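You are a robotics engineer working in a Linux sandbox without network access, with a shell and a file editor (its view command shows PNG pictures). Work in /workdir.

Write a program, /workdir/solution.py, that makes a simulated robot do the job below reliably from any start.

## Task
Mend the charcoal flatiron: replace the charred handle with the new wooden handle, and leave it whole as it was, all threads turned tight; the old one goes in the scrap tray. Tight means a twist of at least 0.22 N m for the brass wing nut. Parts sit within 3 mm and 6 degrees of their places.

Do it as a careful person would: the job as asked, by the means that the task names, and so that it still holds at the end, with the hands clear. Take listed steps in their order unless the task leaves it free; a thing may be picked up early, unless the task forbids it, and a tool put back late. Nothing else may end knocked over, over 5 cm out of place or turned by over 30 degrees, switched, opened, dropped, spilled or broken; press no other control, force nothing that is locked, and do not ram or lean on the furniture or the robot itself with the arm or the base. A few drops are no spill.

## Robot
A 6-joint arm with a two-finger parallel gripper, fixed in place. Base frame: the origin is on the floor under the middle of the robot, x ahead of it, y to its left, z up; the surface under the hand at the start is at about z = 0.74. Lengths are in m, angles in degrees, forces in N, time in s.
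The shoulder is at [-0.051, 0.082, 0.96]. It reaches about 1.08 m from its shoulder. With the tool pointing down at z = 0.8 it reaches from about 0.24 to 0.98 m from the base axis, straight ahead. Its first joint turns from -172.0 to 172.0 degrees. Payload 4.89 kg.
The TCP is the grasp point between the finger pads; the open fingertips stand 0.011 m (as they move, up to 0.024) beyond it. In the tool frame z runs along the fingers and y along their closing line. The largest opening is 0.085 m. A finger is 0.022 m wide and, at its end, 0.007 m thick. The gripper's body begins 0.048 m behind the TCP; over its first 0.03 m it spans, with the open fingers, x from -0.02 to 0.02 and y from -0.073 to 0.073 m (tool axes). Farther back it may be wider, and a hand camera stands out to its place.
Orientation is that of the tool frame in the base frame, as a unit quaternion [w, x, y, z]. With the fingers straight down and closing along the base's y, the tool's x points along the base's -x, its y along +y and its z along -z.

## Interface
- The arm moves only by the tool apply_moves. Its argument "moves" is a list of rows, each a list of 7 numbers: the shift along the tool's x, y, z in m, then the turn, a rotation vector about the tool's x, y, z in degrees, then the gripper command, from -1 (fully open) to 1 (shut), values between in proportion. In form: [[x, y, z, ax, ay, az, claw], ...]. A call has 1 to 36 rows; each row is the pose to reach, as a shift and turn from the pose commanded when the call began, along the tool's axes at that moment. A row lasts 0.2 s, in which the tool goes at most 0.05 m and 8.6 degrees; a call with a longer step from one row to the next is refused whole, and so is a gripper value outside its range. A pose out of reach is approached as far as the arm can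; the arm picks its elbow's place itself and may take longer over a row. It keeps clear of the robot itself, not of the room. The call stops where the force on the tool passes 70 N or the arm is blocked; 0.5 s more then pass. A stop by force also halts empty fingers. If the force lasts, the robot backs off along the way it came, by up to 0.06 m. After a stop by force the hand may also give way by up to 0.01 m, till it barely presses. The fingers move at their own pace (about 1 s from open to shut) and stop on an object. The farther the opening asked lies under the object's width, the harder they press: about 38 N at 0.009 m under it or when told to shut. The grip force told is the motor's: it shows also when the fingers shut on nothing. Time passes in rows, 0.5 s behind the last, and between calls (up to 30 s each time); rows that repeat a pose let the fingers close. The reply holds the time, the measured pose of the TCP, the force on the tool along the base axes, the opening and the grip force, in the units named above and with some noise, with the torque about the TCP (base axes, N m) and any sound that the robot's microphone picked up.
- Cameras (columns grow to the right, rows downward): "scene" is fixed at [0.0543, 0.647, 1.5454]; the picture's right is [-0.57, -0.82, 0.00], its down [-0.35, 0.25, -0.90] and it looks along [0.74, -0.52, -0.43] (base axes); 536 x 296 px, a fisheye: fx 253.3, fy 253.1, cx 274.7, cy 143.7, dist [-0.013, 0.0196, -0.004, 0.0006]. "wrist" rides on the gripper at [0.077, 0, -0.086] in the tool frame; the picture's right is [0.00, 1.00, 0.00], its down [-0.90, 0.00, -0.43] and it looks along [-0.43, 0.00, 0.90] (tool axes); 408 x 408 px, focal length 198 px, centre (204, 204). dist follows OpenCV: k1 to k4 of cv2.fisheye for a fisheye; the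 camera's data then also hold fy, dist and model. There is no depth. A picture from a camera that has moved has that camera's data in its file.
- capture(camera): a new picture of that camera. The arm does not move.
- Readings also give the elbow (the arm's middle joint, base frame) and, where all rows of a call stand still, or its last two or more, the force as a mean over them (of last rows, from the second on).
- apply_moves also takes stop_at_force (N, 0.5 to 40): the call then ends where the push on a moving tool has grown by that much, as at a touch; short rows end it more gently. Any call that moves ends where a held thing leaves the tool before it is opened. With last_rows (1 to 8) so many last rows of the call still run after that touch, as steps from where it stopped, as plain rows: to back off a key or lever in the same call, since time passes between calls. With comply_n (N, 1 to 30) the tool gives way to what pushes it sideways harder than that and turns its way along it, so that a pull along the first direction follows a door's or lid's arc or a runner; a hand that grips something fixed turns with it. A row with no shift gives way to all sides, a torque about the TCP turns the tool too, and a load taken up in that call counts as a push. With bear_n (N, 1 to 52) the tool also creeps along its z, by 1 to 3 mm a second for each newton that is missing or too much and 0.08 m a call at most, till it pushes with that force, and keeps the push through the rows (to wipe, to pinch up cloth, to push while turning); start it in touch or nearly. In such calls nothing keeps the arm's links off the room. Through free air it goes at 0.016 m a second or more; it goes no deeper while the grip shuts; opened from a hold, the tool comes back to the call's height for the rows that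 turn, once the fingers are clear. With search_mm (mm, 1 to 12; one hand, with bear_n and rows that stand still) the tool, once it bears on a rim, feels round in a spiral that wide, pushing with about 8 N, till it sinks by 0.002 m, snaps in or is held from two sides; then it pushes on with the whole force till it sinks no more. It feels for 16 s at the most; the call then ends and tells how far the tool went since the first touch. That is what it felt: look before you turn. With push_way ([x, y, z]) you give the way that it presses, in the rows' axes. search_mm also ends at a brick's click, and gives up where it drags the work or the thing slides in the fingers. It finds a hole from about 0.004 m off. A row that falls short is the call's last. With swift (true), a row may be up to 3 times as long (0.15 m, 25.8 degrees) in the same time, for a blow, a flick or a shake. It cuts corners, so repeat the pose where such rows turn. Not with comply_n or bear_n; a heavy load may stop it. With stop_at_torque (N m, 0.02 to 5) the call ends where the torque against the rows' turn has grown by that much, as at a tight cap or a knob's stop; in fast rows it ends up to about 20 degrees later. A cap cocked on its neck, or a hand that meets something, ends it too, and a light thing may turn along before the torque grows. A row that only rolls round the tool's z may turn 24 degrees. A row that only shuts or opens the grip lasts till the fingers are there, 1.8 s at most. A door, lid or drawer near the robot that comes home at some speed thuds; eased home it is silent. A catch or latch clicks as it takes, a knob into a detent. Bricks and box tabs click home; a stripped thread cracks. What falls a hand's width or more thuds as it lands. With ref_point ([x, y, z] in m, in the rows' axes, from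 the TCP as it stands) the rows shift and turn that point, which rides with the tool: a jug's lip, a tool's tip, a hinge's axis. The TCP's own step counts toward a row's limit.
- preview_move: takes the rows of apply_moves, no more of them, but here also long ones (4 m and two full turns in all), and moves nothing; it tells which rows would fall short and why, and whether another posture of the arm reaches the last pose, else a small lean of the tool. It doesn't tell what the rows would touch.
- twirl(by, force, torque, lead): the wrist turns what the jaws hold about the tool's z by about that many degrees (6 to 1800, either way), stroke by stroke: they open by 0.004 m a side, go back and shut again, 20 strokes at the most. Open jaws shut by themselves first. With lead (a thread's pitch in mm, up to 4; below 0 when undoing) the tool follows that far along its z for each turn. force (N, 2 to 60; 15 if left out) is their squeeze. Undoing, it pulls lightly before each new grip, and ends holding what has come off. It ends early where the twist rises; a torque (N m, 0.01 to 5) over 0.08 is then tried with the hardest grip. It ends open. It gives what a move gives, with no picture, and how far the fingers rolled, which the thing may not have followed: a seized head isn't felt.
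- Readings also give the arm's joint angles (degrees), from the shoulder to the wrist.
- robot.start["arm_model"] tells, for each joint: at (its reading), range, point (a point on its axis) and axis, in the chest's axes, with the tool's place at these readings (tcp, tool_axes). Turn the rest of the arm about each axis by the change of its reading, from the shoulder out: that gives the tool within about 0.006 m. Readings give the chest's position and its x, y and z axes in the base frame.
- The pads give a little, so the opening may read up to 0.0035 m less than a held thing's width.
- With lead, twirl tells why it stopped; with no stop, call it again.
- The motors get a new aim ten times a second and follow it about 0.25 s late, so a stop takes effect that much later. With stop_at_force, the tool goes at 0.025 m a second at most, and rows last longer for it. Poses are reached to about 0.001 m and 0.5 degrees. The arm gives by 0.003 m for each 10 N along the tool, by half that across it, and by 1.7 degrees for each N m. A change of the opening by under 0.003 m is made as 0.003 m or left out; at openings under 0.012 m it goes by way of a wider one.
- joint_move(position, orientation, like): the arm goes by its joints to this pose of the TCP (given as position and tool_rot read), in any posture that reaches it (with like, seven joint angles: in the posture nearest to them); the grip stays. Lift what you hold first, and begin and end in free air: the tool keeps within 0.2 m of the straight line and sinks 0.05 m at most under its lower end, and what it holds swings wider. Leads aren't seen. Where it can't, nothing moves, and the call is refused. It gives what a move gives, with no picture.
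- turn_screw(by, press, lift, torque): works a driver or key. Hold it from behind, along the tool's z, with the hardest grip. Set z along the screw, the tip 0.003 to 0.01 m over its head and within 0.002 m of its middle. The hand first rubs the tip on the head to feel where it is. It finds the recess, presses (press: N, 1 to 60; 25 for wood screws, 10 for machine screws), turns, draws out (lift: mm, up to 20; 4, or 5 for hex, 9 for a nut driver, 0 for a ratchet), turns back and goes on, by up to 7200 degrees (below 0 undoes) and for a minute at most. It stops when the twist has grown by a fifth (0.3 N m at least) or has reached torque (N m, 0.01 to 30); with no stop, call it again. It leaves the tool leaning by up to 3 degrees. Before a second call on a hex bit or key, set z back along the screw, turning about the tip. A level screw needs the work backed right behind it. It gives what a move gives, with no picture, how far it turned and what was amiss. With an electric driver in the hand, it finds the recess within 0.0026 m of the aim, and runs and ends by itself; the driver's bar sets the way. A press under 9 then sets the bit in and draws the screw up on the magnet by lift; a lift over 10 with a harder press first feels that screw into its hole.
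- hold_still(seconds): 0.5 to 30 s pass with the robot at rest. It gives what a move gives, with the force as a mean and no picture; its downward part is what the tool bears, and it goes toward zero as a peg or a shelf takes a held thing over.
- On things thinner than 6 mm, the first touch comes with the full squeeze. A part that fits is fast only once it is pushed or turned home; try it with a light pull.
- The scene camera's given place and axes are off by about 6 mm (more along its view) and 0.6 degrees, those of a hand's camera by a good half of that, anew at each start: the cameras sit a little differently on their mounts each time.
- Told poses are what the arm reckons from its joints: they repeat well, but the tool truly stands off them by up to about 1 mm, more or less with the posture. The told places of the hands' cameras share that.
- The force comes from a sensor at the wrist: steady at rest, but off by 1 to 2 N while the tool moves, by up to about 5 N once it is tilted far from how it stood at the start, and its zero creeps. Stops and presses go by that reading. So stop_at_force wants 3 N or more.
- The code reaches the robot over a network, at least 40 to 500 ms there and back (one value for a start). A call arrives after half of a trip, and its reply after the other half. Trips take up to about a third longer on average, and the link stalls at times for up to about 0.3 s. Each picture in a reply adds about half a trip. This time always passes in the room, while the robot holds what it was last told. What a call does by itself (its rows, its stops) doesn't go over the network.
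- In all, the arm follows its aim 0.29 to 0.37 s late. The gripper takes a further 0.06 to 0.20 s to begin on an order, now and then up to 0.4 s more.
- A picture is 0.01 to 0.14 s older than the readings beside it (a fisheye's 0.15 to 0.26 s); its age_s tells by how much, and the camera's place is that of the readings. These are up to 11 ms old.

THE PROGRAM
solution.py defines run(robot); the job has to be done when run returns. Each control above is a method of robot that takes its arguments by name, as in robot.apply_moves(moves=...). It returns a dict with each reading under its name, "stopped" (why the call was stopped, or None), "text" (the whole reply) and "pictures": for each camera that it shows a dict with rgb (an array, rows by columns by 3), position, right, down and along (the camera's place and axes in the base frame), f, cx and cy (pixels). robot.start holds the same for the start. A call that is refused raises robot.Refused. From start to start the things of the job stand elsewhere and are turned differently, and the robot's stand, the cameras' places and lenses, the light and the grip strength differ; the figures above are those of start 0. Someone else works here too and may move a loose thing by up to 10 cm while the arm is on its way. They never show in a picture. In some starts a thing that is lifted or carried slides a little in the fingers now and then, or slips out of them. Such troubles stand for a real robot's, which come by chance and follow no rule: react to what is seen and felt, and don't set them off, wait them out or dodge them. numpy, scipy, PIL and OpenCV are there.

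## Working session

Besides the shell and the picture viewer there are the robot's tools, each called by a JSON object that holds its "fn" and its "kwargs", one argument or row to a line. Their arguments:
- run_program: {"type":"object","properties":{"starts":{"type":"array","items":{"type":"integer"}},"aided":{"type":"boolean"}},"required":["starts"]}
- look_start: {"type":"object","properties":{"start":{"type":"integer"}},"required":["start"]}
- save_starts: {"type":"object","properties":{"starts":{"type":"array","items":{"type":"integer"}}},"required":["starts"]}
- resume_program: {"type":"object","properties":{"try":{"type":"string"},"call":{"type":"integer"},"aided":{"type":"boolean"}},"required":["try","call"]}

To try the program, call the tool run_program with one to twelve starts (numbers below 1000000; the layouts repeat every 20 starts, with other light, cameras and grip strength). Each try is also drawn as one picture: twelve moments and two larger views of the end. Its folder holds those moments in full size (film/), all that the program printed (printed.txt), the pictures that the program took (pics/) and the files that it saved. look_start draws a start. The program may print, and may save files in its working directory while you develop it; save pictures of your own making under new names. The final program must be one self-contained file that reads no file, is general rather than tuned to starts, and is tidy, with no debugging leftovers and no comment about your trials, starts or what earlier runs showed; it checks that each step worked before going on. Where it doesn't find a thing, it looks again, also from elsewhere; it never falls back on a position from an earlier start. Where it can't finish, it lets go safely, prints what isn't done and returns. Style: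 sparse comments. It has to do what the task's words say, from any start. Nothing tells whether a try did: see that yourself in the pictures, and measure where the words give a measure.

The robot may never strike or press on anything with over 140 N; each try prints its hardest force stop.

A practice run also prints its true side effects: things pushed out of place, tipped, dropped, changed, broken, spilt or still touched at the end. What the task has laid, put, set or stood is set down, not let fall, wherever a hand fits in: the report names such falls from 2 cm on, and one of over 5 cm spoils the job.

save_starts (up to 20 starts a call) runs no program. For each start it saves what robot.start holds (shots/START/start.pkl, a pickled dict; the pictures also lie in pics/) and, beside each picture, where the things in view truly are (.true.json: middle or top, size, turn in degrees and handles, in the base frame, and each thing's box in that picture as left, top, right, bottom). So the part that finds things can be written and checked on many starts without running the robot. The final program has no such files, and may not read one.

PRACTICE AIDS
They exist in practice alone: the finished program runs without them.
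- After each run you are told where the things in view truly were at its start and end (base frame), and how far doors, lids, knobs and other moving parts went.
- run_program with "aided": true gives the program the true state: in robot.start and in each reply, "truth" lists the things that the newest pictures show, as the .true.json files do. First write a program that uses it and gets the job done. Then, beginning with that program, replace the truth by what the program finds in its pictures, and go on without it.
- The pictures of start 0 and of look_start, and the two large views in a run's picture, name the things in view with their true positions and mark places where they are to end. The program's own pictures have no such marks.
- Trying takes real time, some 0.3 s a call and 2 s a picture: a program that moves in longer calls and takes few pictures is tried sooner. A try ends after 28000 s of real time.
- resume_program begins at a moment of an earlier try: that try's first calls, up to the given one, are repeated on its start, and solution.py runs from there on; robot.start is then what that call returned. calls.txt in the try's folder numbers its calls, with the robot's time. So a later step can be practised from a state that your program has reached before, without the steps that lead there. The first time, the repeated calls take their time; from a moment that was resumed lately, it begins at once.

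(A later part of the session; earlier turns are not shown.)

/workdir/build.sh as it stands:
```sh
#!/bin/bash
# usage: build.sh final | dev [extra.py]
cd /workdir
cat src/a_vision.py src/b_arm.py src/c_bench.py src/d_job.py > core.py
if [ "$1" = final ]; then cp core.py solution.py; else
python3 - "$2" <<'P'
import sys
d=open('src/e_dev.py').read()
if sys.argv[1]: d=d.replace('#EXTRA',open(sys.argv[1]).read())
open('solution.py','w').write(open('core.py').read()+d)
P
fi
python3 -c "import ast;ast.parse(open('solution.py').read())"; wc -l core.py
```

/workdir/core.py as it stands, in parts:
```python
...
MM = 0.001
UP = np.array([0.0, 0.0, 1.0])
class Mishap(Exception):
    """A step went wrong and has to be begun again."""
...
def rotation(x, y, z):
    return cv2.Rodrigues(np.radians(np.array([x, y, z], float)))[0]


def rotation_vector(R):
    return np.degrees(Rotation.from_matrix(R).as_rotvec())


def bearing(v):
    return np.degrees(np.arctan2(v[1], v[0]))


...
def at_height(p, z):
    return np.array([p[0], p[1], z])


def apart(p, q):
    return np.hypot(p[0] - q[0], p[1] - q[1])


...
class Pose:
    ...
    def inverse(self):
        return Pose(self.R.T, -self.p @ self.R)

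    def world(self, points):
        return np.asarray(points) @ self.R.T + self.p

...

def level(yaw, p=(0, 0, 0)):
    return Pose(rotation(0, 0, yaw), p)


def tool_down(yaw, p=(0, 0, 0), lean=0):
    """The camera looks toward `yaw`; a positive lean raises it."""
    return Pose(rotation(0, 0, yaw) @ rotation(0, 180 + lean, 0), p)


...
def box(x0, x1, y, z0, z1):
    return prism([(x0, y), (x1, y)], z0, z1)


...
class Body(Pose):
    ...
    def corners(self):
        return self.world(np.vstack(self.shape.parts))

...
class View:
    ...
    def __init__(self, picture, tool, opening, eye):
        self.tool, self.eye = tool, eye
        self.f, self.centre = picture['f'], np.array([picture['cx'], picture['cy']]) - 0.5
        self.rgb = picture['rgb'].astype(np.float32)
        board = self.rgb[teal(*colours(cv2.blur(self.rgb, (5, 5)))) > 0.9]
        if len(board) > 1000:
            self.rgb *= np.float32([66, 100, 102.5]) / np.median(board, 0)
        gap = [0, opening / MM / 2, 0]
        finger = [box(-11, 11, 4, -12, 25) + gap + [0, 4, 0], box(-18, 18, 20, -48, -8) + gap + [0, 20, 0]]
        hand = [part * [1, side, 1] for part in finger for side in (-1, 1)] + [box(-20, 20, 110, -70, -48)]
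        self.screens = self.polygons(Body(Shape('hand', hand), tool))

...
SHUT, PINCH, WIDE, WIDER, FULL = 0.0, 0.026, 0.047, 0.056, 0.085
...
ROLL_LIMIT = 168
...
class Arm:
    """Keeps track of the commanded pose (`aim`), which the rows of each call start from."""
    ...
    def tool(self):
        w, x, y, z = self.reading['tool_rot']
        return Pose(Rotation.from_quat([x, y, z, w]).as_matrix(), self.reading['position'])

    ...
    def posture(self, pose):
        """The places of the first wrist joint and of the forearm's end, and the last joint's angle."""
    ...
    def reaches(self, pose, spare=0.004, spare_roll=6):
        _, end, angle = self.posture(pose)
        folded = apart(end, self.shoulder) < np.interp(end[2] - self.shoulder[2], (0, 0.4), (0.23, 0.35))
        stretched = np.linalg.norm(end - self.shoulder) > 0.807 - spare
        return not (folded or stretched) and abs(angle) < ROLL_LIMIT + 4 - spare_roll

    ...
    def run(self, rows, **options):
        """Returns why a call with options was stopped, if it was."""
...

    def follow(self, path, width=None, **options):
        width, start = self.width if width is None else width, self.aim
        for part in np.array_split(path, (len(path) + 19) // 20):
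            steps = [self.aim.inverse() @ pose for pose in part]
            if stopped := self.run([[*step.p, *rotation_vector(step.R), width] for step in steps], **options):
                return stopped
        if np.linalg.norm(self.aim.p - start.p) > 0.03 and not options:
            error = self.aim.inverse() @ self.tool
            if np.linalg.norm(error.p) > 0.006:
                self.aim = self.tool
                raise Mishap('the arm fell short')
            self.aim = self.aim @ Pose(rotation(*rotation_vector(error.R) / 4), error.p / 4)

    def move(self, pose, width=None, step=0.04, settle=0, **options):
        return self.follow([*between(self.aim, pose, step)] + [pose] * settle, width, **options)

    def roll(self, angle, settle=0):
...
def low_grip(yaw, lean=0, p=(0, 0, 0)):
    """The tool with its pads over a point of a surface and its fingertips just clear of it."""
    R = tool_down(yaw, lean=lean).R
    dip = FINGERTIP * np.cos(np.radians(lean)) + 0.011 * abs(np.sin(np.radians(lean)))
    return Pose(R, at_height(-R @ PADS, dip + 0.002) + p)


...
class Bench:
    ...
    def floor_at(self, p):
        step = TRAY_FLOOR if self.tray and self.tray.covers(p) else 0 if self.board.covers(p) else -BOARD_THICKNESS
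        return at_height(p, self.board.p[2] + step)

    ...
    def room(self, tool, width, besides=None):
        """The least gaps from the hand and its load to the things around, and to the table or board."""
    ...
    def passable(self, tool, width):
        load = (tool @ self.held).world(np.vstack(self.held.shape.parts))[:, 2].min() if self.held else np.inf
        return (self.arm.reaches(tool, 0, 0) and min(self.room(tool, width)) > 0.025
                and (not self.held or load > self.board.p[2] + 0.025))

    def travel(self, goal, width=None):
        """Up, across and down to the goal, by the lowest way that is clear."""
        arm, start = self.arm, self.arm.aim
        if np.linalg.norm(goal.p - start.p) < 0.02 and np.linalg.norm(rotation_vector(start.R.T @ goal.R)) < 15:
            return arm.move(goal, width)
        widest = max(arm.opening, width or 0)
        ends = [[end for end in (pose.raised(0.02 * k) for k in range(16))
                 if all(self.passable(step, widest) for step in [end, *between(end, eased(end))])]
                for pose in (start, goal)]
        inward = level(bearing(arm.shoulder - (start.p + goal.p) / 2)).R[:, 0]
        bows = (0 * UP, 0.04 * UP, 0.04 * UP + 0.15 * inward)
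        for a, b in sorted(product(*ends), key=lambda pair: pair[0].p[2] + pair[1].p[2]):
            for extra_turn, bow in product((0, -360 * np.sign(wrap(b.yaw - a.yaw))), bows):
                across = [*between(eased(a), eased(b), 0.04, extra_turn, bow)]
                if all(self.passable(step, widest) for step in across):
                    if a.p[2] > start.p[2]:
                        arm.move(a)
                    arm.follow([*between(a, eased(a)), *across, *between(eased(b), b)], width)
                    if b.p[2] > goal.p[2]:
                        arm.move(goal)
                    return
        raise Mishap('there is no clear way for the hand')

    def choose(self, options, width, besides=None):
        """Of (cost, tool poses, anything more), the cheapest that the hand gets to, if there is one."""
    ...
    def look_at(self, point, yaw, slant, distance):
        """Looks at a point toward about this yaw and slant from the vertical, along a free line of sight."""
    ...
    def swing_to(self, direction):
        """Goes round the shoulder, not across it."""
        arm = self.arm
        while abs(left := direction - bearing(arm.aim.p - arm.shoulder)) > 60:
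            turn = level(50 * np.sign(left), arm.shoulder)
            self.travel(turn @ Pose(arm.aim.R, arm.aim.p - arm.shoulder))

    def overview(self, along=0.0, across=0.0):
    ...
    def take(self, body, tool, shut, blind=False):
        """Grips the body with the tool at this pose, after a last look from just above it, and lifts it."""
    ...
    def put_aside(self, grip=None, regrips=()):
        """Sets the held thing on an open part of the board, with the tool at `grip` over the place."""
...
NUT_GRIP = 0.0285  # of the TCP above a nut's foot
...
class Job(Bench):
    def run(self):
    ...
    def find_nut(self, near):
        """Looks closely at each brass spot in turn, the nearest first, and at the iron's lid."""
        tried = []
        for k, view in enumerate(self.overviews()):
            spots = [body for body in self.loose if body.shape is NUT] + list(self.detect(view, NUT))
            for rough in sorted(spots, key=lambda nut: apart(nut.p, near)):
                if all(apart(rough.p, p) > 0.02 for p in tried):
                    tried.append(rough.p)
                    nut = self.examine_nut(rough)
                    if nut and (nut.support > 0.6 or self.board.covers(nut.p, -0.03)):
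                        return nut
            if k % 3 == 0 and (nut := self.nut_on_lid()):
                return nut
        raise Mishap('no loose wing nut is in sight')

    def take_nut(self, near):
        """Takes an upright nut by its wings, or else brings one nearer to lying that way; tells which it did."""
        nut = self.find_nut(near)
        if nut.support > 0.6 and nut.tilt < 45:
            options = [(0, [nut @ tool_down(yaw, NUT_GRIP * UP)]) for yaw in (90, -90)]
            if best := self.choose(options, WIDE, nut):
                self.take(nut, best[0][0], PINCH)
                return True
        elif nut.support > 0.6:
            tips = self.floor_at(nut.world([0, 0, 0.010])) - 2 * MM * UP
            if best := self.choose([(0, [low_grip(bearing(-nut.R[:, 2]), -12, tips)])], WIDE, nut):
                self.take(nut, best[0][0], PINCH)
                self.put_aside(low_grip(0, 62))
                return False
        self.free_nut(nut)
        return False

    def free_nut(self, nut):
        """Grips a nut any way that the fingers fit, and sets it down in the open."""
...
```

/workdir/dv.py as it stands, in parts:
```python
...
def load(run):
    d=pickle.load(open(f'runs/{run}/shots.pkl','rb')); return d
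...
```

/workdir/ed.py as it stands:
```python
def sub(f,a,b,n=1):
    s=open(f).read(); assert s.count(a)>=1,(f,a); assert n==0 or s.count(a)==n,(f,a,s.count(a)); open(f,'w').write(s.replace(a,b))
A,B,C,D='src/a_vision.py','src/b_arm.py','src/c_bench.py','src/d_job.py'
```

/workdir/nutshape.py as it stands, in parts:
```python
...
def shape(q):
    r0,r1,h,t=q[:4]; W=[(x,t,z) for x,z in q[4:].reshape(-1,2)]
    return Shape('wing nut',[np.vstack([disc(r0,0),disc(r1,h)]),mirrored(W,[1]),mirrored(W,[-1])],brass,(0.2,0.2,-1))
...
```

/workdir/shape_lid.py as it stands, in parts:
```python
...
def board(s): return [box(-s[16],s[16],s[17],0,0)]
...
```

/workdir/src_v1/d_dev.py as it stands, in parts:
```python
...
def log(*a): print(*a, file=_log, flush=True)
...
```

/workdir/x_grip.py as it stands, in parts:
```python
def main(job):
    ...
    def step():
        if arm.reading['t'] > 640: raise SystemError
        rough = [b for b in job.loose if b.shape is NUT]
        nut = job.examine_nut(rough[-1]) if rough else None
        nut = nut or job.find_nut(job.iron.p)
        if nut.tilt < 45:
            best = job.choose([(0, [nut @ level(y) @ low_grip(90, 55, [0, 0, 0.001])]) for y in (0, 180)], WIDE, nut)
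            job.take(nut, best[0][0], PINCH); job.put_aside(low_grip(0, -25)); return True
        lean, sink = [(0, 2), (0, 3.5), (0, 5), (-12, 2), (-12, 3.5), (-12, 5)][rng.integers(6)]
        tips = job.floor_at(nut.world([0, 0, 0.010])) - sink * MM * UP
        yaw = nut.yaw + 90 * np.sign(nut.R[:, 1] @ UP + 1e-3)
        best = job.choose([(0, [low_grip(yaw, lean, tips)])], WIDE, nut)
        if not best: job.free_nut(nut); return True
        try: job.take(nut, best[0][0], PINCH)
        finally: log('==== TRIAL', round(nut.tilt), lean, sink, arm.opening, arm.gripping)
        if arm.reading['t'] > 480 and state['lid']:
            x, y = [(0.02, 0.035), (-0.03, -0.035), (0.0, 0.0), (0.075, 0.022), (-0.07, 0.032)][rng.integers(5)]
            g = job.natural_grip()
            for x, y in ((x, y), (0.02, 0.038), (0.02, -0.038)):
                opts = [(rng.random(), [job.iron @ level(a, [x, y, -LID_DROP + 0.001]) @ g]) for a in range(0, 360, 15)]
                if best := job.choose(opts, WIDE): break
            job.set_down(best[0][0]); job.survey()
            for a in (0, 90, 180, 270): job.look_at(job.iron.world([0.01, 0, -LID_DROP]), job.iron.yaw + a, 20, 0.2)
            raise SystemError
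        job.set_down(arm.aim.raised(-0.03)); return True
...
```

```bash
cd /workdir && cat > x_probe.py <<'E'
def main(job):
    arm = job.arm; r = arm.robot.r
    b0 = bearing(arm.aim.p - arm.shoulder)
    for th in (115, 95, 75, -60, -80, -100, -120):
        for z, lean in ((0.8, -45), (0.8, -7), (1.04, -7), (0.9, -25), (1.15, -7)):
            way = [tool_down(a, at_height(level(a, arm.shoulder).world([0.66, 0, 0]), 1.0)) for a in np.linspace(b0, th, 7)]
            poses = way + [tool_down(th, at_height(level(th, arm.shoulder).world([x, 0, 0]), z), lean) for x in np.arange(0.72, 0.15, -0.02)]
            steps = [arm.aim.inverse() @ p for p in poses]
            try: t = r.preview_move(moves=[[*map(float, s.p), *map(float, rotation_vector(s.R)), -1] for s in steps])['text']
            except r.Refused as e: t = 'REF ' + str(e)
            log(f'@@ {th:.1f} {z} {lean} ::', t.replace('\n', ' | ')[:600])
E
./build.sh dev x_probe.py
```

```text
1320 core.py
```

{"fn": "run_program", "kwargs": {
  "starts": [21,28,34],
  "aided": true
}}

```text
start 21: the program ran to its end; ended at 13 s after 35 calls; force stops 0; side effects: none; picture: runs/018_start21/film.png
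truly, at the start (base frame, m): new wooden handle middle [0.143, -0.736, 0.762], turned -45.0 degrees; brass wing nut middle [0.308, -0.645, 0.897], turned 0.0 degrees; charred handle middle [0.376, -0.645, 0.882], turned 0.0 degrees; scrap top [0.605, -0.65, 0.756], turned 0.0 degrees
truly, at the end (base frame, m): new wooden handle middle [0.143, -0.736, 0.762], turned -45.0 degrees; brass wing nut middle [0.308, -0.645, 0.897], turned 0.0 degrees; charred handle middle [0.376, -0.645, 0.882], turned 0.0 degrees; scrap top [0.605, -0.65, 0.756], turned 0.0 degrees
t 0.0

start 28: the program ran to its end; ended at 6 s after 35 calls; force stops 0; side effects: none; picture: runs/018_start28/film.png
truly, at the start (base frame, m): new wooden handle middle [0.597, 0.046, 0.762], turned 40.0 degrees; brass wing nut middle [0.645, 0.308, 0.897], turned 90.0 degrees; charred handle middle [0.645, 0.376, 0.882], turned 90.0 degrees; scrap top [0.65, 0.605, 0.756], turned 90.0 degrees; charcoal flatiron middle [0.645, 0.362, 0.823], turned 90.0 degrees
truly, at the end (base frame, m): new wooden handle middle [0.597, 0.046, 0.762], turned 40.0 degrees; brass wing nut middle [0.645, 0.308, 0.897], turned 90.0 degrees; charred handle middle [0.645, 0.376, 0.882], turned 90.0 degrees; scrap top [0.65, 0.605, 0.756], turned 90.0 degrees; charcoal flatiron middle [0.645, 0.362, 0.823], turned 90.0 degrees
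t 0.0

start 34: the program ran to its end; ended at 4 s after 35 calls; force stops 0; side effects: none; picture: runs/018_start34/film.png
truly, at the start (base frame, m): new wooden handle middle [0.103, 0.769, 0.762], turned 12.0 degrees; charred handle middle [0.376, 0.705, 0.882], turned 0.0 degrees; scrap top [0.605, 0.7, 0.756], turned 0.0 degrees
truly, at the end (base frame, m): new wooden handle middle [0.103, 0.769, 0.762], turned 12.0 degrees; charred handle middle [0.376, 0.705, 0.882], turned 0.0 degrees; scrap top [0.605, 0.7, 0.756], turned 0.0 degrees
t 0.0
```

```bash
cd /workdir && cat > t8.py <<'E'
from core import *
import pickle,re
class R: pass
def elbow(a,e):
    d=e-a.shoulder; L=np.linalg.norm(d); r=np.hypot(*d[:2])
    up=np.arctan2(d[2],r)+np.arccos(np.clip((0.425**2+L*L-0.3922**2)/(2*0.425*L),-1,1))
    return np.degrees(up), level(bearing(d),a.shoulder).world([0.425*np.cos(up),0.1378,0.425*np.sin(up)]), bearing(d)
r=R(); r.start=pickle.load(open(f'shots/4/start.pkl','rb')); a=Arm(r)
out={}
for s in (21,28,34):
    for l in open(f'runs/018_start{s}/log.txt'):
        h,t=l.split('::'); th,z,lean=map(float,h.split()[1:])
        m=re.search(r'\(row (\d+): (.*?); short by ([\d.]+)',t)
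        if not m or 'meet' not in m[2] or float(m[3])>0.03: out.setdefault((th,z,lean),[]).append(t[:0]+'-'); continue
        x=0.72-0.02*(int(m[1])-8)+float(m[3])
        j,e,_=a.posture(tool_down(th,at_height(level(th,a.shoulder).world([x,0,0]),z),lean))
        u,el,sw=elbow(a,e)
        out.setdefault((th,z,lean),[]).append(f'x{x:.2f}'+(f' r{apart(e,a.shoulder):.2f} sw{sw:.0f} end{e.round(2)} el{el.round(2)}' if s==34 else ''))
for k,v in out.items(): print(k,*v)
E
python3 t8.py
```

```text
(115.0, 0.8, -45.0) - x0.42 x0.42 r0.14 sw83 end[0.08 0.14 0.91] el[-0.04  0.31  1.27]
(115.0, 0.8, -7.0) - x0.30 x0.29 r0.13 sw85 end[0.07 0.13 1.03] el[-0.08 -0.03  1.38]
(115.0, 1.04, -7.0) - x0.47 x0.47 r0.32 sw98 end[0.02 0.32 1.27] el[-0.07 -0.07  1.38]
(115.0, 0.9, -25.0) - x0.41 x0.41 r0.18 sw89 end[0.06 0.18 1.08] el[-0.08 -0.07  1.38]
(115.0, 1.15, -7.0) - x0.49 x0.49 r0.34 sw98 end[0.01 0.34 1.38] el[-0.07 -0.07  1.38]
(95.0, 0.8, -45.0) - x0.43 x0.43 r0.14 sw64 end[0.12 0.13 0.91] el[0.06 0.32 1.27]
(95.0, 0.8, -7.0) - x0.30 x0.30 r0.13 sw65 end[0.12 0.12 1.03] el[-0.08  0.02  1.38]
(95.0, 1.04, -7.0) - x0.43 x0.43 r0.27 sw75 end[0.13 0.27 1.27] el[-0.1  -0.07  1.37]
(95.0, 0.9, -25.0) - x0.38 x0.38 r0.15 sw66 end[0.12 0.13 1.08] el[-0.12 -0.06  1.37]
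(95.0, 1.15, -7.0) - x0.44 x0.44 r0.29 sw76 end[0.13 0.28 1.38] el[-0.1  -0.07  1.37]
(75.0, 0.8, -45.0) - x0.43 x0.43 r0.15 sw44 end[0.17 0.1  0.91] el[0.17 0.3  1.27]
(75.0, 0.8, -7.0) - x0.29 x0.30 r0.13 sw45 end[0.15 0.09 1.03] el[-0.06  0.07  1.38]
(75.0, 1.04, -7.0) - x0.41 x0.41 r0.26 sw55 end[0.21 0.21 1.27] el[-0.12 -0.02  1.37]
(75.0, 0.9, -25.0) - x0.37 x0.37 r0.14 sw45 end[0.16 0.1  1.08] el[-0.13  0.    1.36]
(75.0, 1.15, -7.0) - x0.43 x0.43 r0.28 sw55 end[0.22 0.23 1.38] el[-0.12 -0.02  1.37]
(-60.0, 0.8, -45.0) - x0.43 x0.43 r0.15 sw-91 end[ 0.06 -0.14  0.91] el[ 0.19 -0.29  1.27]
(-60.0, 0.8, -7.0) - x0.30 x0.30 r0.13 sw-90 end[ 0.06 -0.13  1.03] el[0.2  0.04 1.38]
(-60.0, 1.04, -7.0) - x0.18 x0.18 r0.03 sw58 end[0.08 0.03 1.27] el[-0.25 -0.23  1.19]
(-60.0, 0.9, -25.0) - x0.33 x0.33 r0.09 sw-96 end[ 0.05 -0.09  1.08] el[0.22 0.2  1.32]
(-60.0, 1.15, -7.0) - - -
(-80.0, 0.8, -45.0) - x0.48 x0.48 r0.20 sw-106 end[ 0.  -0.2  0.9] el[ 0.12 -0.29  1.29]
(-80.0, 0.8, -7.0) - x0.30 x0.30 r0.13 sw-110 end[ 0.01 -0.12  1.03] el[ 0.2  -0.01  1.38]
(-80.0, 1.04, -7.0) - x0.18 x0.18 r0.03 sw38 end[0.08 0.02 1.27] el[-0.3  -0.11  1.19]
(-80.0, 0.9, -25.0) - x0.33 x0.33 r0.09 sw-116 end[ 0.02 -0.08  1.08] el[0.28 0.14 1.32]
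(-80.0, 1.15, -7.0) - - -
(-100.0, 0.8, -45.0) - - -
(-100.0, 0.8, -7.0) - - -
(-100.0, 1.04, -7.0) - - -
(-100.0, 0.9, -25.0) - - -
(-100.0, 1.15, -7.0) - - -
(-120.0, 0.8, -45.0) - - -
(-120.0, 0.8, -7.0) - - -
(-120.0, 1.04, -7.0) - - -
(-120.0, 0.9, -25.0) - - -
(-120.0, 1.15, -7.0) - - -
```

```bash
cd /workdir && sed -n '1p;3p;18p;23p' runs/018_start21/log.txt | cut -c1-330; echo; sed -n '26,35p' runs/018_start34/log.txt | cut -c1-260; python3 - <<'E'
import cv2,numpy as np
ims=[cv2.imread(f'/workdir/runs/017_start{s}/film/{n}') for s,n in ((21,'00_0s.png'),)]
import glob
ims+=[cv2.imread(sorted(glob.glob('/workdir/runs/017_start21/film/*'))[-1])]
cv2.imwrite('/workdir/my/m.png',np.hstack(ims))
E
```

```text
@@ 115.0 0.8 -45 :: would fall short: row 1, 2, 23, 24, 25, 26, 27, 28, 29, 30, 31, 32, 33, 34, 35, 36 (row 1: the arm would meet the robot's body; short by 0.071 m and 47.0 degrees; no clear posture reaches the last pose from here)
@@ 115.0 1.04 -7 :: would fall short: row 1, 2, 21, 22, 23, 24, 25, 26, 27, 28, 29, 30, 31, 32, 33, 34, 35, 36 (row 1: the arm would meet the robot's body; short by 0.071 m and 47.0 degrees; no clear posture reaches the last pose from here; it does with the tool turned by [-5.0, -14.0, -1.0] degrees about the base axes)
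@@ -60.0 1.04 -7 :: would fall short: row 1, 2, 36 (row 1: the arm would meet the robot's body; short by 0.071 m and 47.0 degrees; no clear posture reaches the last pose from here; it does with the tool turned by [-7.0, 13.0, -2.0] degrees about the base axes)
@@ -80.0 1.04 -7 :: would fall short: row 1, 2, 36 (row 1: the arm would meet the robot's body; short by 0.071 m and 47.0 degrees; no clear posture reaches the last pose from here; it does with the tool turned by [-3.0, 15.0, -2.0] degrees about the base axes)

@@ -100.0 0.8 -45 :: would fall short: row 7, 8, 9, 10, 11, 12, 13, 14, 15, 16, 17, 18, 19, 20, 21, 22, 23, 24, 25, 26, 27, 28, 29, 30, 31, 32, 33, 34, 35, 36 (row 7: the arm would meet the robot's body; short by 0.032 m and 3.0 degrees; no clear posture reach
@@ -100.0 0.8 -7 :: would fall short: row 7, 8, 12, 13, 14, 15, 16, 17, 18, 19, 20, 21, 22, 23, 24, 25, 26, 27, 28, 29, 30, 31, 32, 33, 34, 35, 36 (row 7: the arm would meet the robot's body; short by 0.032 m and 3.0 degrees; no clear posture reaches the last 
@@ -100.0 1.04 -7 :: would fall short: row 7, 8, 9, 10, 11, 12, 13, 14, 15, 16, 17, 18, 19, 20, 21, 22, 23, 24, 25, 26, 27, 28, 29, 30, 31, 32, 33, 34, 35, 36 (row 7: the arm would meet the robot's body; short by 0.032 m and 3.0 degrees; no clear posture reach
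@@ -100.0 0.9 -25 :: would fall short: row 7, 8, 9, 10, 11, 12, 13, 14, 15, 16, 17, 18, 19, 20, 21, 22, 23, 24, 25, 26, 27, 28, 29, 30, 31, 32, 33, 34, 35, 36 (row 7: the arm would meet the robot's body; short by 0.032 m and 3.0 degrees; no clear posture reach
@@ -100.0 1.15 -7 :: would fall short: row 7, 8, 9, 10, 11, 12, 13, 14, 15, 16, 17, 18, 19, 20, 21, 22, 23, 24, 25, 26, 27, 28, 29, 30, 31, 32, 33, 34, 35, 36 (row 7: the arm would meet the robot's body; short by 0.032 m and 3.0 degrees; no clear posture reach
@@ -120.0 0.8 -45 :: would fall short: row 7, 8, 9, 10, 11, 12, 13, 14, 15, 16, 17, 18, 19, 20, 21, 22, 23, 24, 25, 26, 27, 28, 29, 30, 31, 32, 33, 34, 35, 36 (row 7: the arm would meet the robot's body; short by 0.258 m and 23.0 degrees; no clear posture reac
@@ -120.0 0.8 -7 :: would fall short: row 7, 8, 9, 10, 11, 12, 13, 14, 15, 16, 17, 18, 19, 20, 21, 22, 23, 24, 25, 26, 27, 28, 29, 30, 31, 32, 33, 34, 35, 36 (row 7: the arm would meet the robot's body; short by 0.258 m and 23.0 degrees; no clear posture reach
@@ -120.0 1.04 -7 :: would fall short: row 7, 8, 9, 10, 11, 12, 13, 14, 15, 16, 17, 18, 19, 20, 21, 22, 23, 24, 25, 26, 27, 28, 29, 30, 31, 32, 33, 34, 35, 36 (row 7: the arm would meet the robot's body; short by 0.258 m and 23.0 degrees; no clear posture reac
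@@ -120.0 0.9 -25 :: would fall short: row 7, 8, 9, 10, 11, 12, 13, 14, 15, 16, 17, 18, 19, 20, 21, 22, 23, 24, 25, 26, 27, 28, 29, 30, 31, 32, 33, 34, 35, 36 (row 7: the arm would meet the robot's body; short by 0.258 m and 23.0 degrees; no clear posture reac
@@ -120.0 1.15 -7 :: would fall short: row 7, 8, 9, 10, 11, 12, 13, 14, 15, 16, 17, 18, 19, 20, 21, 22, 23, 24, 25, 26, 27, 28, 29, 30, 31, 32, 33, 34, 35, 36 (row 7: the arm would meet the robot's body; short by 0.258 m and 23.0 degrees; no clear posture reac
```

View /workdir/runs/017_start21/film.png

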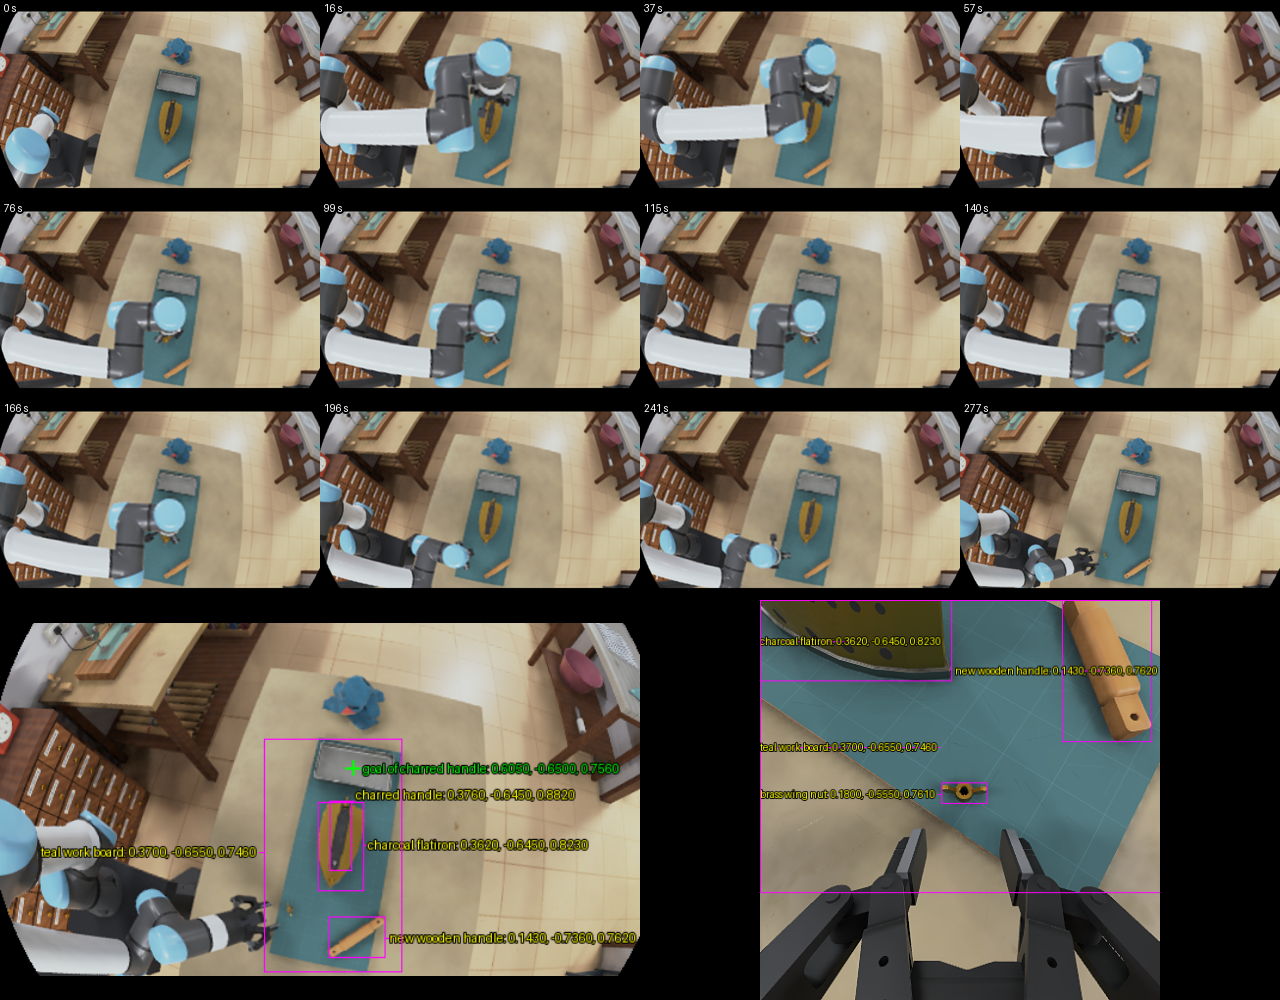

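```bash
cd /workdir && python3 - <<'E'
from ed import *
sub(B,'''        folded = apart(end, self.shoulder) < np.interp(end[2] - self.shoulder[2], (0, 0.4), (0.23, 0.35))
        stretched = np.linalg.norm(end - self.shoulder) > 0.807 - spare
        return not (folded or stretched) and abs(angle) < ROLL_LIMIT + 4 - spare_roll''','''        swing, span = bearing(end - self.shoulder), np.linalg.norm(end - self.shoulder)
        clear_of_stand = swing > -107 and apart(end, self.shoulder) > np.interp(swing, (40, 55, 100), (0.23, 0.28, 0.35))
        return clear_of_stand and span < 0.807 - spare and abs(angle) < ROLL_LIMIT + 4 - spare_roll''')
sub(B,'''        if np.linalg.norm(self.aim.p - start.p) > 0.03 and not options:
            error = self.aim.inverse() @ self.tool
            if np.linalg.norm(error.p) > 0.006:
                self.aim = self.tool
                raise Mishap('the arm fell short')
            self.aim = self.aim @ Pose(rotation(*rotation_vector(error.R) / 4), error.p / 4)
''','''        if np.linalg.norm(self.aim.p - start.p) > 0.03 and not options:
            error = self.aim.inverse() @ self.tool
            if np.linalg.norm(error.p) > 0.006 or np.linalg.norm(rotation_vector(error.R)) > 4:
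                self.aim = self.tool
                self.move(start, step=0.005, stop_at_force=8)
                raise Mishap('the arm fell short')
            self.aim = self.aim @ Pose(rotation(*rotation_vector(error.R) / 4), error.p / 4)
''')
E
grep -n "out of reach" -B1 -A3 runs/017_start21/log.txt | head -3 | cut -c1-330; python3 - <<'E'
import json,glob
for s in range(20):
    T=json.load(open(glob.glob(f'/workdir/shots/{s}/pics/*scene*.true.json')[0]))
    T=T if isinstance(T,list) else T.get('things',T)
    print(s,[(t['name'][:7],t.get('centre',t.get('top'))[:2]) for t in T if t['name'][:7] in('charred','new woo')],end='; ')
E
```

```text
96-#93 t241 take.travel.follow p[ 168.1 -530.5  809.7] y-164.9 l1.6 j73 F[ 0.5 -0.7  0.4] M0.01 o47.1 g0
97:#94 t245 take.travel.follow p[ 151.2 -510.6  805.8] y123.5 l36.8 j134 F[-1.3  0.9 -0.3] M0.07 o47.1 g0 out of reach, approached as far as the arm can: row 15 (row 15: the arm would meet the robot's body; short by 0.0 m and 10.0 degrees)
98-#96 SHOT 16 take.look
0 [('new woo', [0.13, 0.685]), ('charred', [0.426, 0.655])]; 1 [('new woo', [0.143, -0.736]), ('charred', [0.376, -0.645])]; 2 [('new woo', [0.099, 0.731]), ('charred', [0.376, 0.655])]; 3 [('new woo', [0.118, 0.757]), ('charred', [0.376, 0.655])]; 4 [('new woo', [0.145, 0.592]), ('charred', [0.426, 0.655])]; 5 [('new woo', [0.069, 0.74]), ('charred', [0.326, 0.755])]; 6 [('new woo', [0.688, 0.116]), ('charred', [0.645, 0.376])]; 7 [('new woo', [0.297, 0.609]), ('charred', [0.476, 0.705])]; 8 [('new woo', [0.597, 0.046]), ('charred', [0.645, 0.376])]; 9 [('new woo', [0.03, 0.737]), ('charred', [0.326, 0.705])]; 10 [('new woo', [0.156, 0.701]), ('charred', [0.426, 0.655])]; 11 [('new woo', [0.012, 0.747]), ('charred', [0.276, 0.705])]; 12 [('new woo', [0.189, 0.608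]), ('charred', [0.476, 0.655])]; 13 [('new woo', [0.098, 0.683]), ('charred', [0.376, 0.655])]; 14 [('new woo', [0.103, 0.769]), ('charred', [0.376, 0.705])]; 15 [('new woo', [0.601, 0.046]), ('charred', [0.645, 0.276])]; 16 [('new woo', [0.687, 0.066]), ('charred', [0.645, 0.376])]; 17 [('new woo', [0.037, 0.662]), ('charred', [0.276, 0.705])]; 18 [('new woo', [0.212, 0.681]), ('charred', [0.476, 0.705])]; 19 [('new woo', [0.108, 0.741]), ('charred', [0.376, 0.705])]; 
```

```bash
cd /workdir && python3 - <<'E'
from ed import *
s=open(B).read()
i=s.index("    def follow(self"); j=s.index("    def move(self")
s=s[:i]+'''    def follow(self, path, width=None, **options):
        width, start = self.width if width is None else width, self.aim
        for part in np.array_split(path, (len(path) + 19) // 20):
            way, steps = [self.aim, *part], [self.aim.inverse() @ pose for pose in part]
            if stopped := self.run([[*step.p, *rotation_vector(step.R), width] for step in steps], **options):
                return stopped
            if not options and gap(self.aim, self.tool) > 0.012:
                self.aim = self.tool
                reached = np.argmin([gap(pose, self.aim) for pose in way])
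                self.move(way[max(reached - 2, 0)], step=0.005, stop_at_force=8)
                raise Mishap('the arm fell short')
        if np.linalg.norm(self.aim.p - start.p) > 0.03 and not options:
            drift = self.aim.inverse() @ self.tool
            self.aim = self.aim @ Pose(rotation(*rotation_vector(drift.R) / 4), drift.p / 4)

'''+s[j:]
open(B,'w').write(s)
sub(A,'''def level(yaw, p''','''def gap(a, b):
    """How far apart two poses are; a degree counts as 1.5 mm."""
    return np.linalg.norm(a.p - b.p) + 1.5 * MM * np.linalg.norm(rotation_vector(a.R.T @ b.R))


def level(yaw, p''')
sub(A,"gap = [0, opening / MM / 2, 0]","out = [0, opening / MM / 2, 0]")
sub(A,"box(-11, 11, 4, -12, 25) + gap + [0, 4, 0], box(-18, 18, 20, -48, -8) + gap +","box(-11, 11, 4, -12, 25) + out + [0, 4, 0], box(-18, 18, 20, -48, -8) + out +")
sub(C,"if np.linalg.norm(goal.p - start.p) < 0.02 and np.linalg.norm(rotation_vector(start.R.T @ goal.R)) < 15:","if gap(start, goal) < 0.025:")
sub(C,'''        load = (tool @ self.held).world(np.vstack(self.held.shape.parts))[:, 2].min() if self.held else np.inf
        return (self.arm.reaches(tool, 0, 0) and min(self.room(tool, width)) > 0.025
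                and (not self.held or load > self.board.p[2] + 0.025))''','''        arm = self.arm
        if self.held and tool.world(self.held.corners())[:, 2].min() < self.board.p[2] + 0.025:
            return False
        reached = arm.reaches(tool, 0, 0) or apart(tool.p, arm.aim.p) < 0.1 and not arm.reaches(arm.aim, 0, 0)
        return reached and min(self.room(tool, width)) > 0.025''')
sub(D,'''        if nut.support > 0.6 and nut.tilt < 45:
            options = [(0, [nut @ tool_down(yaw, NUT_GRIP * UP)]) for yaw in (90, -90)]
            if best := self.choose(options, WIDE, nut):
                self.take(nut, best[0][0], PINCH)
                return True
        elif nut.support > 0.6:
            tips = self.floor_at(nut.world([0, 0, 0.010])) - 2 * MM * UP
            if best := self.choose([(0, [low_grip(bearing(-nut.R[:, 2]), -12, tips)])], WIDE, nut):
                self.take(nut, best[0][0], PINCH)
                self.put_aside(low_grip(0, 62))
                return False
        self.free_nut(nut)
        return False
''','''        if nut.tilt < 45:
            options = [(0, [nut @ tool_down(yaw, NUT_GRIP * UP)]) for yaw in (90, -90)]
        else:
            tips = self.floor_at(nut.world([0, 0, 0.010])) - 3.5 * MM * UP
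            yaws = [bearing(-nut.R[:, 2])] if nut.tilt < 170 else [nut.yaw + 90, nut.yaw - 90]
            options = [(0, [low_grip(yaw, 0, tips)]) for yaw in yaws]
        if nut.support < 0.5 or not (best := self.choose(options, WIDE, nut)):
            return self.free_nut(nut)
        self.take(nut, best[0][0], PINCH)
        if nut.tilt > 45:
            self.put_aside(low_grip(0, 68))
        return nut.tilt < 45
''')
sub(D,"if nut and (nut.support > 0.6 or","if nut and (nut.support > 0.5 or")
E
grep -h -A1 "SHOT.*examine_nut" runs/017_start*/log.txt | grep " fit " | sed -E 's/ +/ /g' | awk '{print $(NF-0), $0}' | sed -E 's/fit wing nut p\[[^]]*\]//' | awk '{print $1,$3,$4}' | sort | uniq -c | awk '{printf "%s %s %s x%s | ", $2,$3,$4,$1}'; ls runs/017_start*/shots.pkl; grep -c "look_at.look" runs/017_start{23,31,33}/log.txt; tail -12 runs/017_start23/log.txt | cut -c1-120
```

```text
t0 t0.0 s0.65 x1 | t0 t0.0 s0.72 x1 | t0 t0.0 s0.74 x1 | t0 t0.0 s0.82 x1 | t121 t121.0 s0.58 x1 | t121 t121.0 s0.59 x4 | t121 t121.0 s0.60 x3 | t121 t121.0 s0.61 x4 | t121 t121.0 s0.62 x1 | t121 t121.0 s0.63 x2 | t121 t121.0 s0.64 x3 | t121 t121.0 s0.65 x1 | t121 t121.0 s0.68 x1 | t97 t121.0 s0.55 x1 | t97 t121.0 s0.56 x1 | t97 t121.0 s0.58 x1 | t97 t97.0 s0.47 x1 | t97 t97.0 s0.49 x1 | t97 t97.0 s0.51 x2 | t97 t97.0 s0.52 x1 | t97 t97.0 s0.54 x1 | t97 t97.0 s0.55 x3 | t97 t97.0 s0.57 x2 | t97 t97.0 s0.59 x1 | t97 t97.0 s0.60 x1 | t97 t97.0 s0.62 x3 | t97 t97.0 s0.68 x1 | runs/017_start20/shots.pkl
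runs/017_start21/shots.pkl
runs/017_start23/shots.pkl
runs/017_start25/shots.pkl
runs/017_start28/shots.pkl
runs/017_start31/shots.pkl
runs/017_start33/shots.pkl
runs/017_start34/shots.pkl
runs/017_start23/log.txt:20
runs/017_start31/log.txt:26
runs/017_start33/log.txt:24
#272 t618 take.move.follow p[160.6 530.8 818.2] y118.1 l12.1 j-57 F[-0.1  0.4 -0.1] M0.01 o47.2 g0
#273 t621 take.move.follow p[156.1 538.4 775.4] y118.2 l12.1 j-56 F[-0.2  0.5  0.4] M0.01 o47.2 g0 stopped in row 12: fo
#274 t623 take.jaws p[156.4 538.1 776.8] y118.2 l12.1 j-56 F[-0.4 -0.7  3.4] M0.02 o35.6 g24
#275 t626 take.lift.move.follow p[155.7 538.6 804.9] y118.2 l12.1 j-56 F[-0.4  0.3 -1.2] M-0.02 o35.6 g24
==== TRIAL 121 -12 5 0.0356 True
#276 t627 set_down.travel.move.follow p[155.6 538.7 810.1] y118.2 l12.1 j-56 F[-0.4 -0.1 -0.9] M-0.02 o35.6 g25
#277 t629 set_down.move.follow p[155.8 538.6 805.1] y118.2 l12.1 j-56 F[-0.2  0.1 -0.5] M0.01 o35.6 g25
#278 t633 set_down.touch.move.follow p[156.  539.2 776.8] y118.2 l12.1 j-56 F[-0.3  0.4  0.7] M0.01 o35.6 g25 stopped in
#279 t635 set_down.touch.bear.move.follow p[156.1 539.1 776.7] y118.2 l12.1 j-56 F[-0.4 -0.   2.8] M0.01 o35.6 g26
#280 t636 set_down.let_go.move.follow p[156.1 539.  776.8] y118.2 l12.1 j-56 F[-0.2  0.7  1.7] M0.02 o35.6 g25
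#281 t638 set_down.let_go.jaws p[155.8 538.9 775.9] y118.2 l12.1 j-56 F[-0.3  0.1  0.6] M0.0 o46.8 g0
#282 t640 set_down.let_go.move.follow p[161.9 527.8 834.5] y118.2 l12.1 j-58 F[-0.2  0.3 -0.9] M-0.02 o46.8 g0
```

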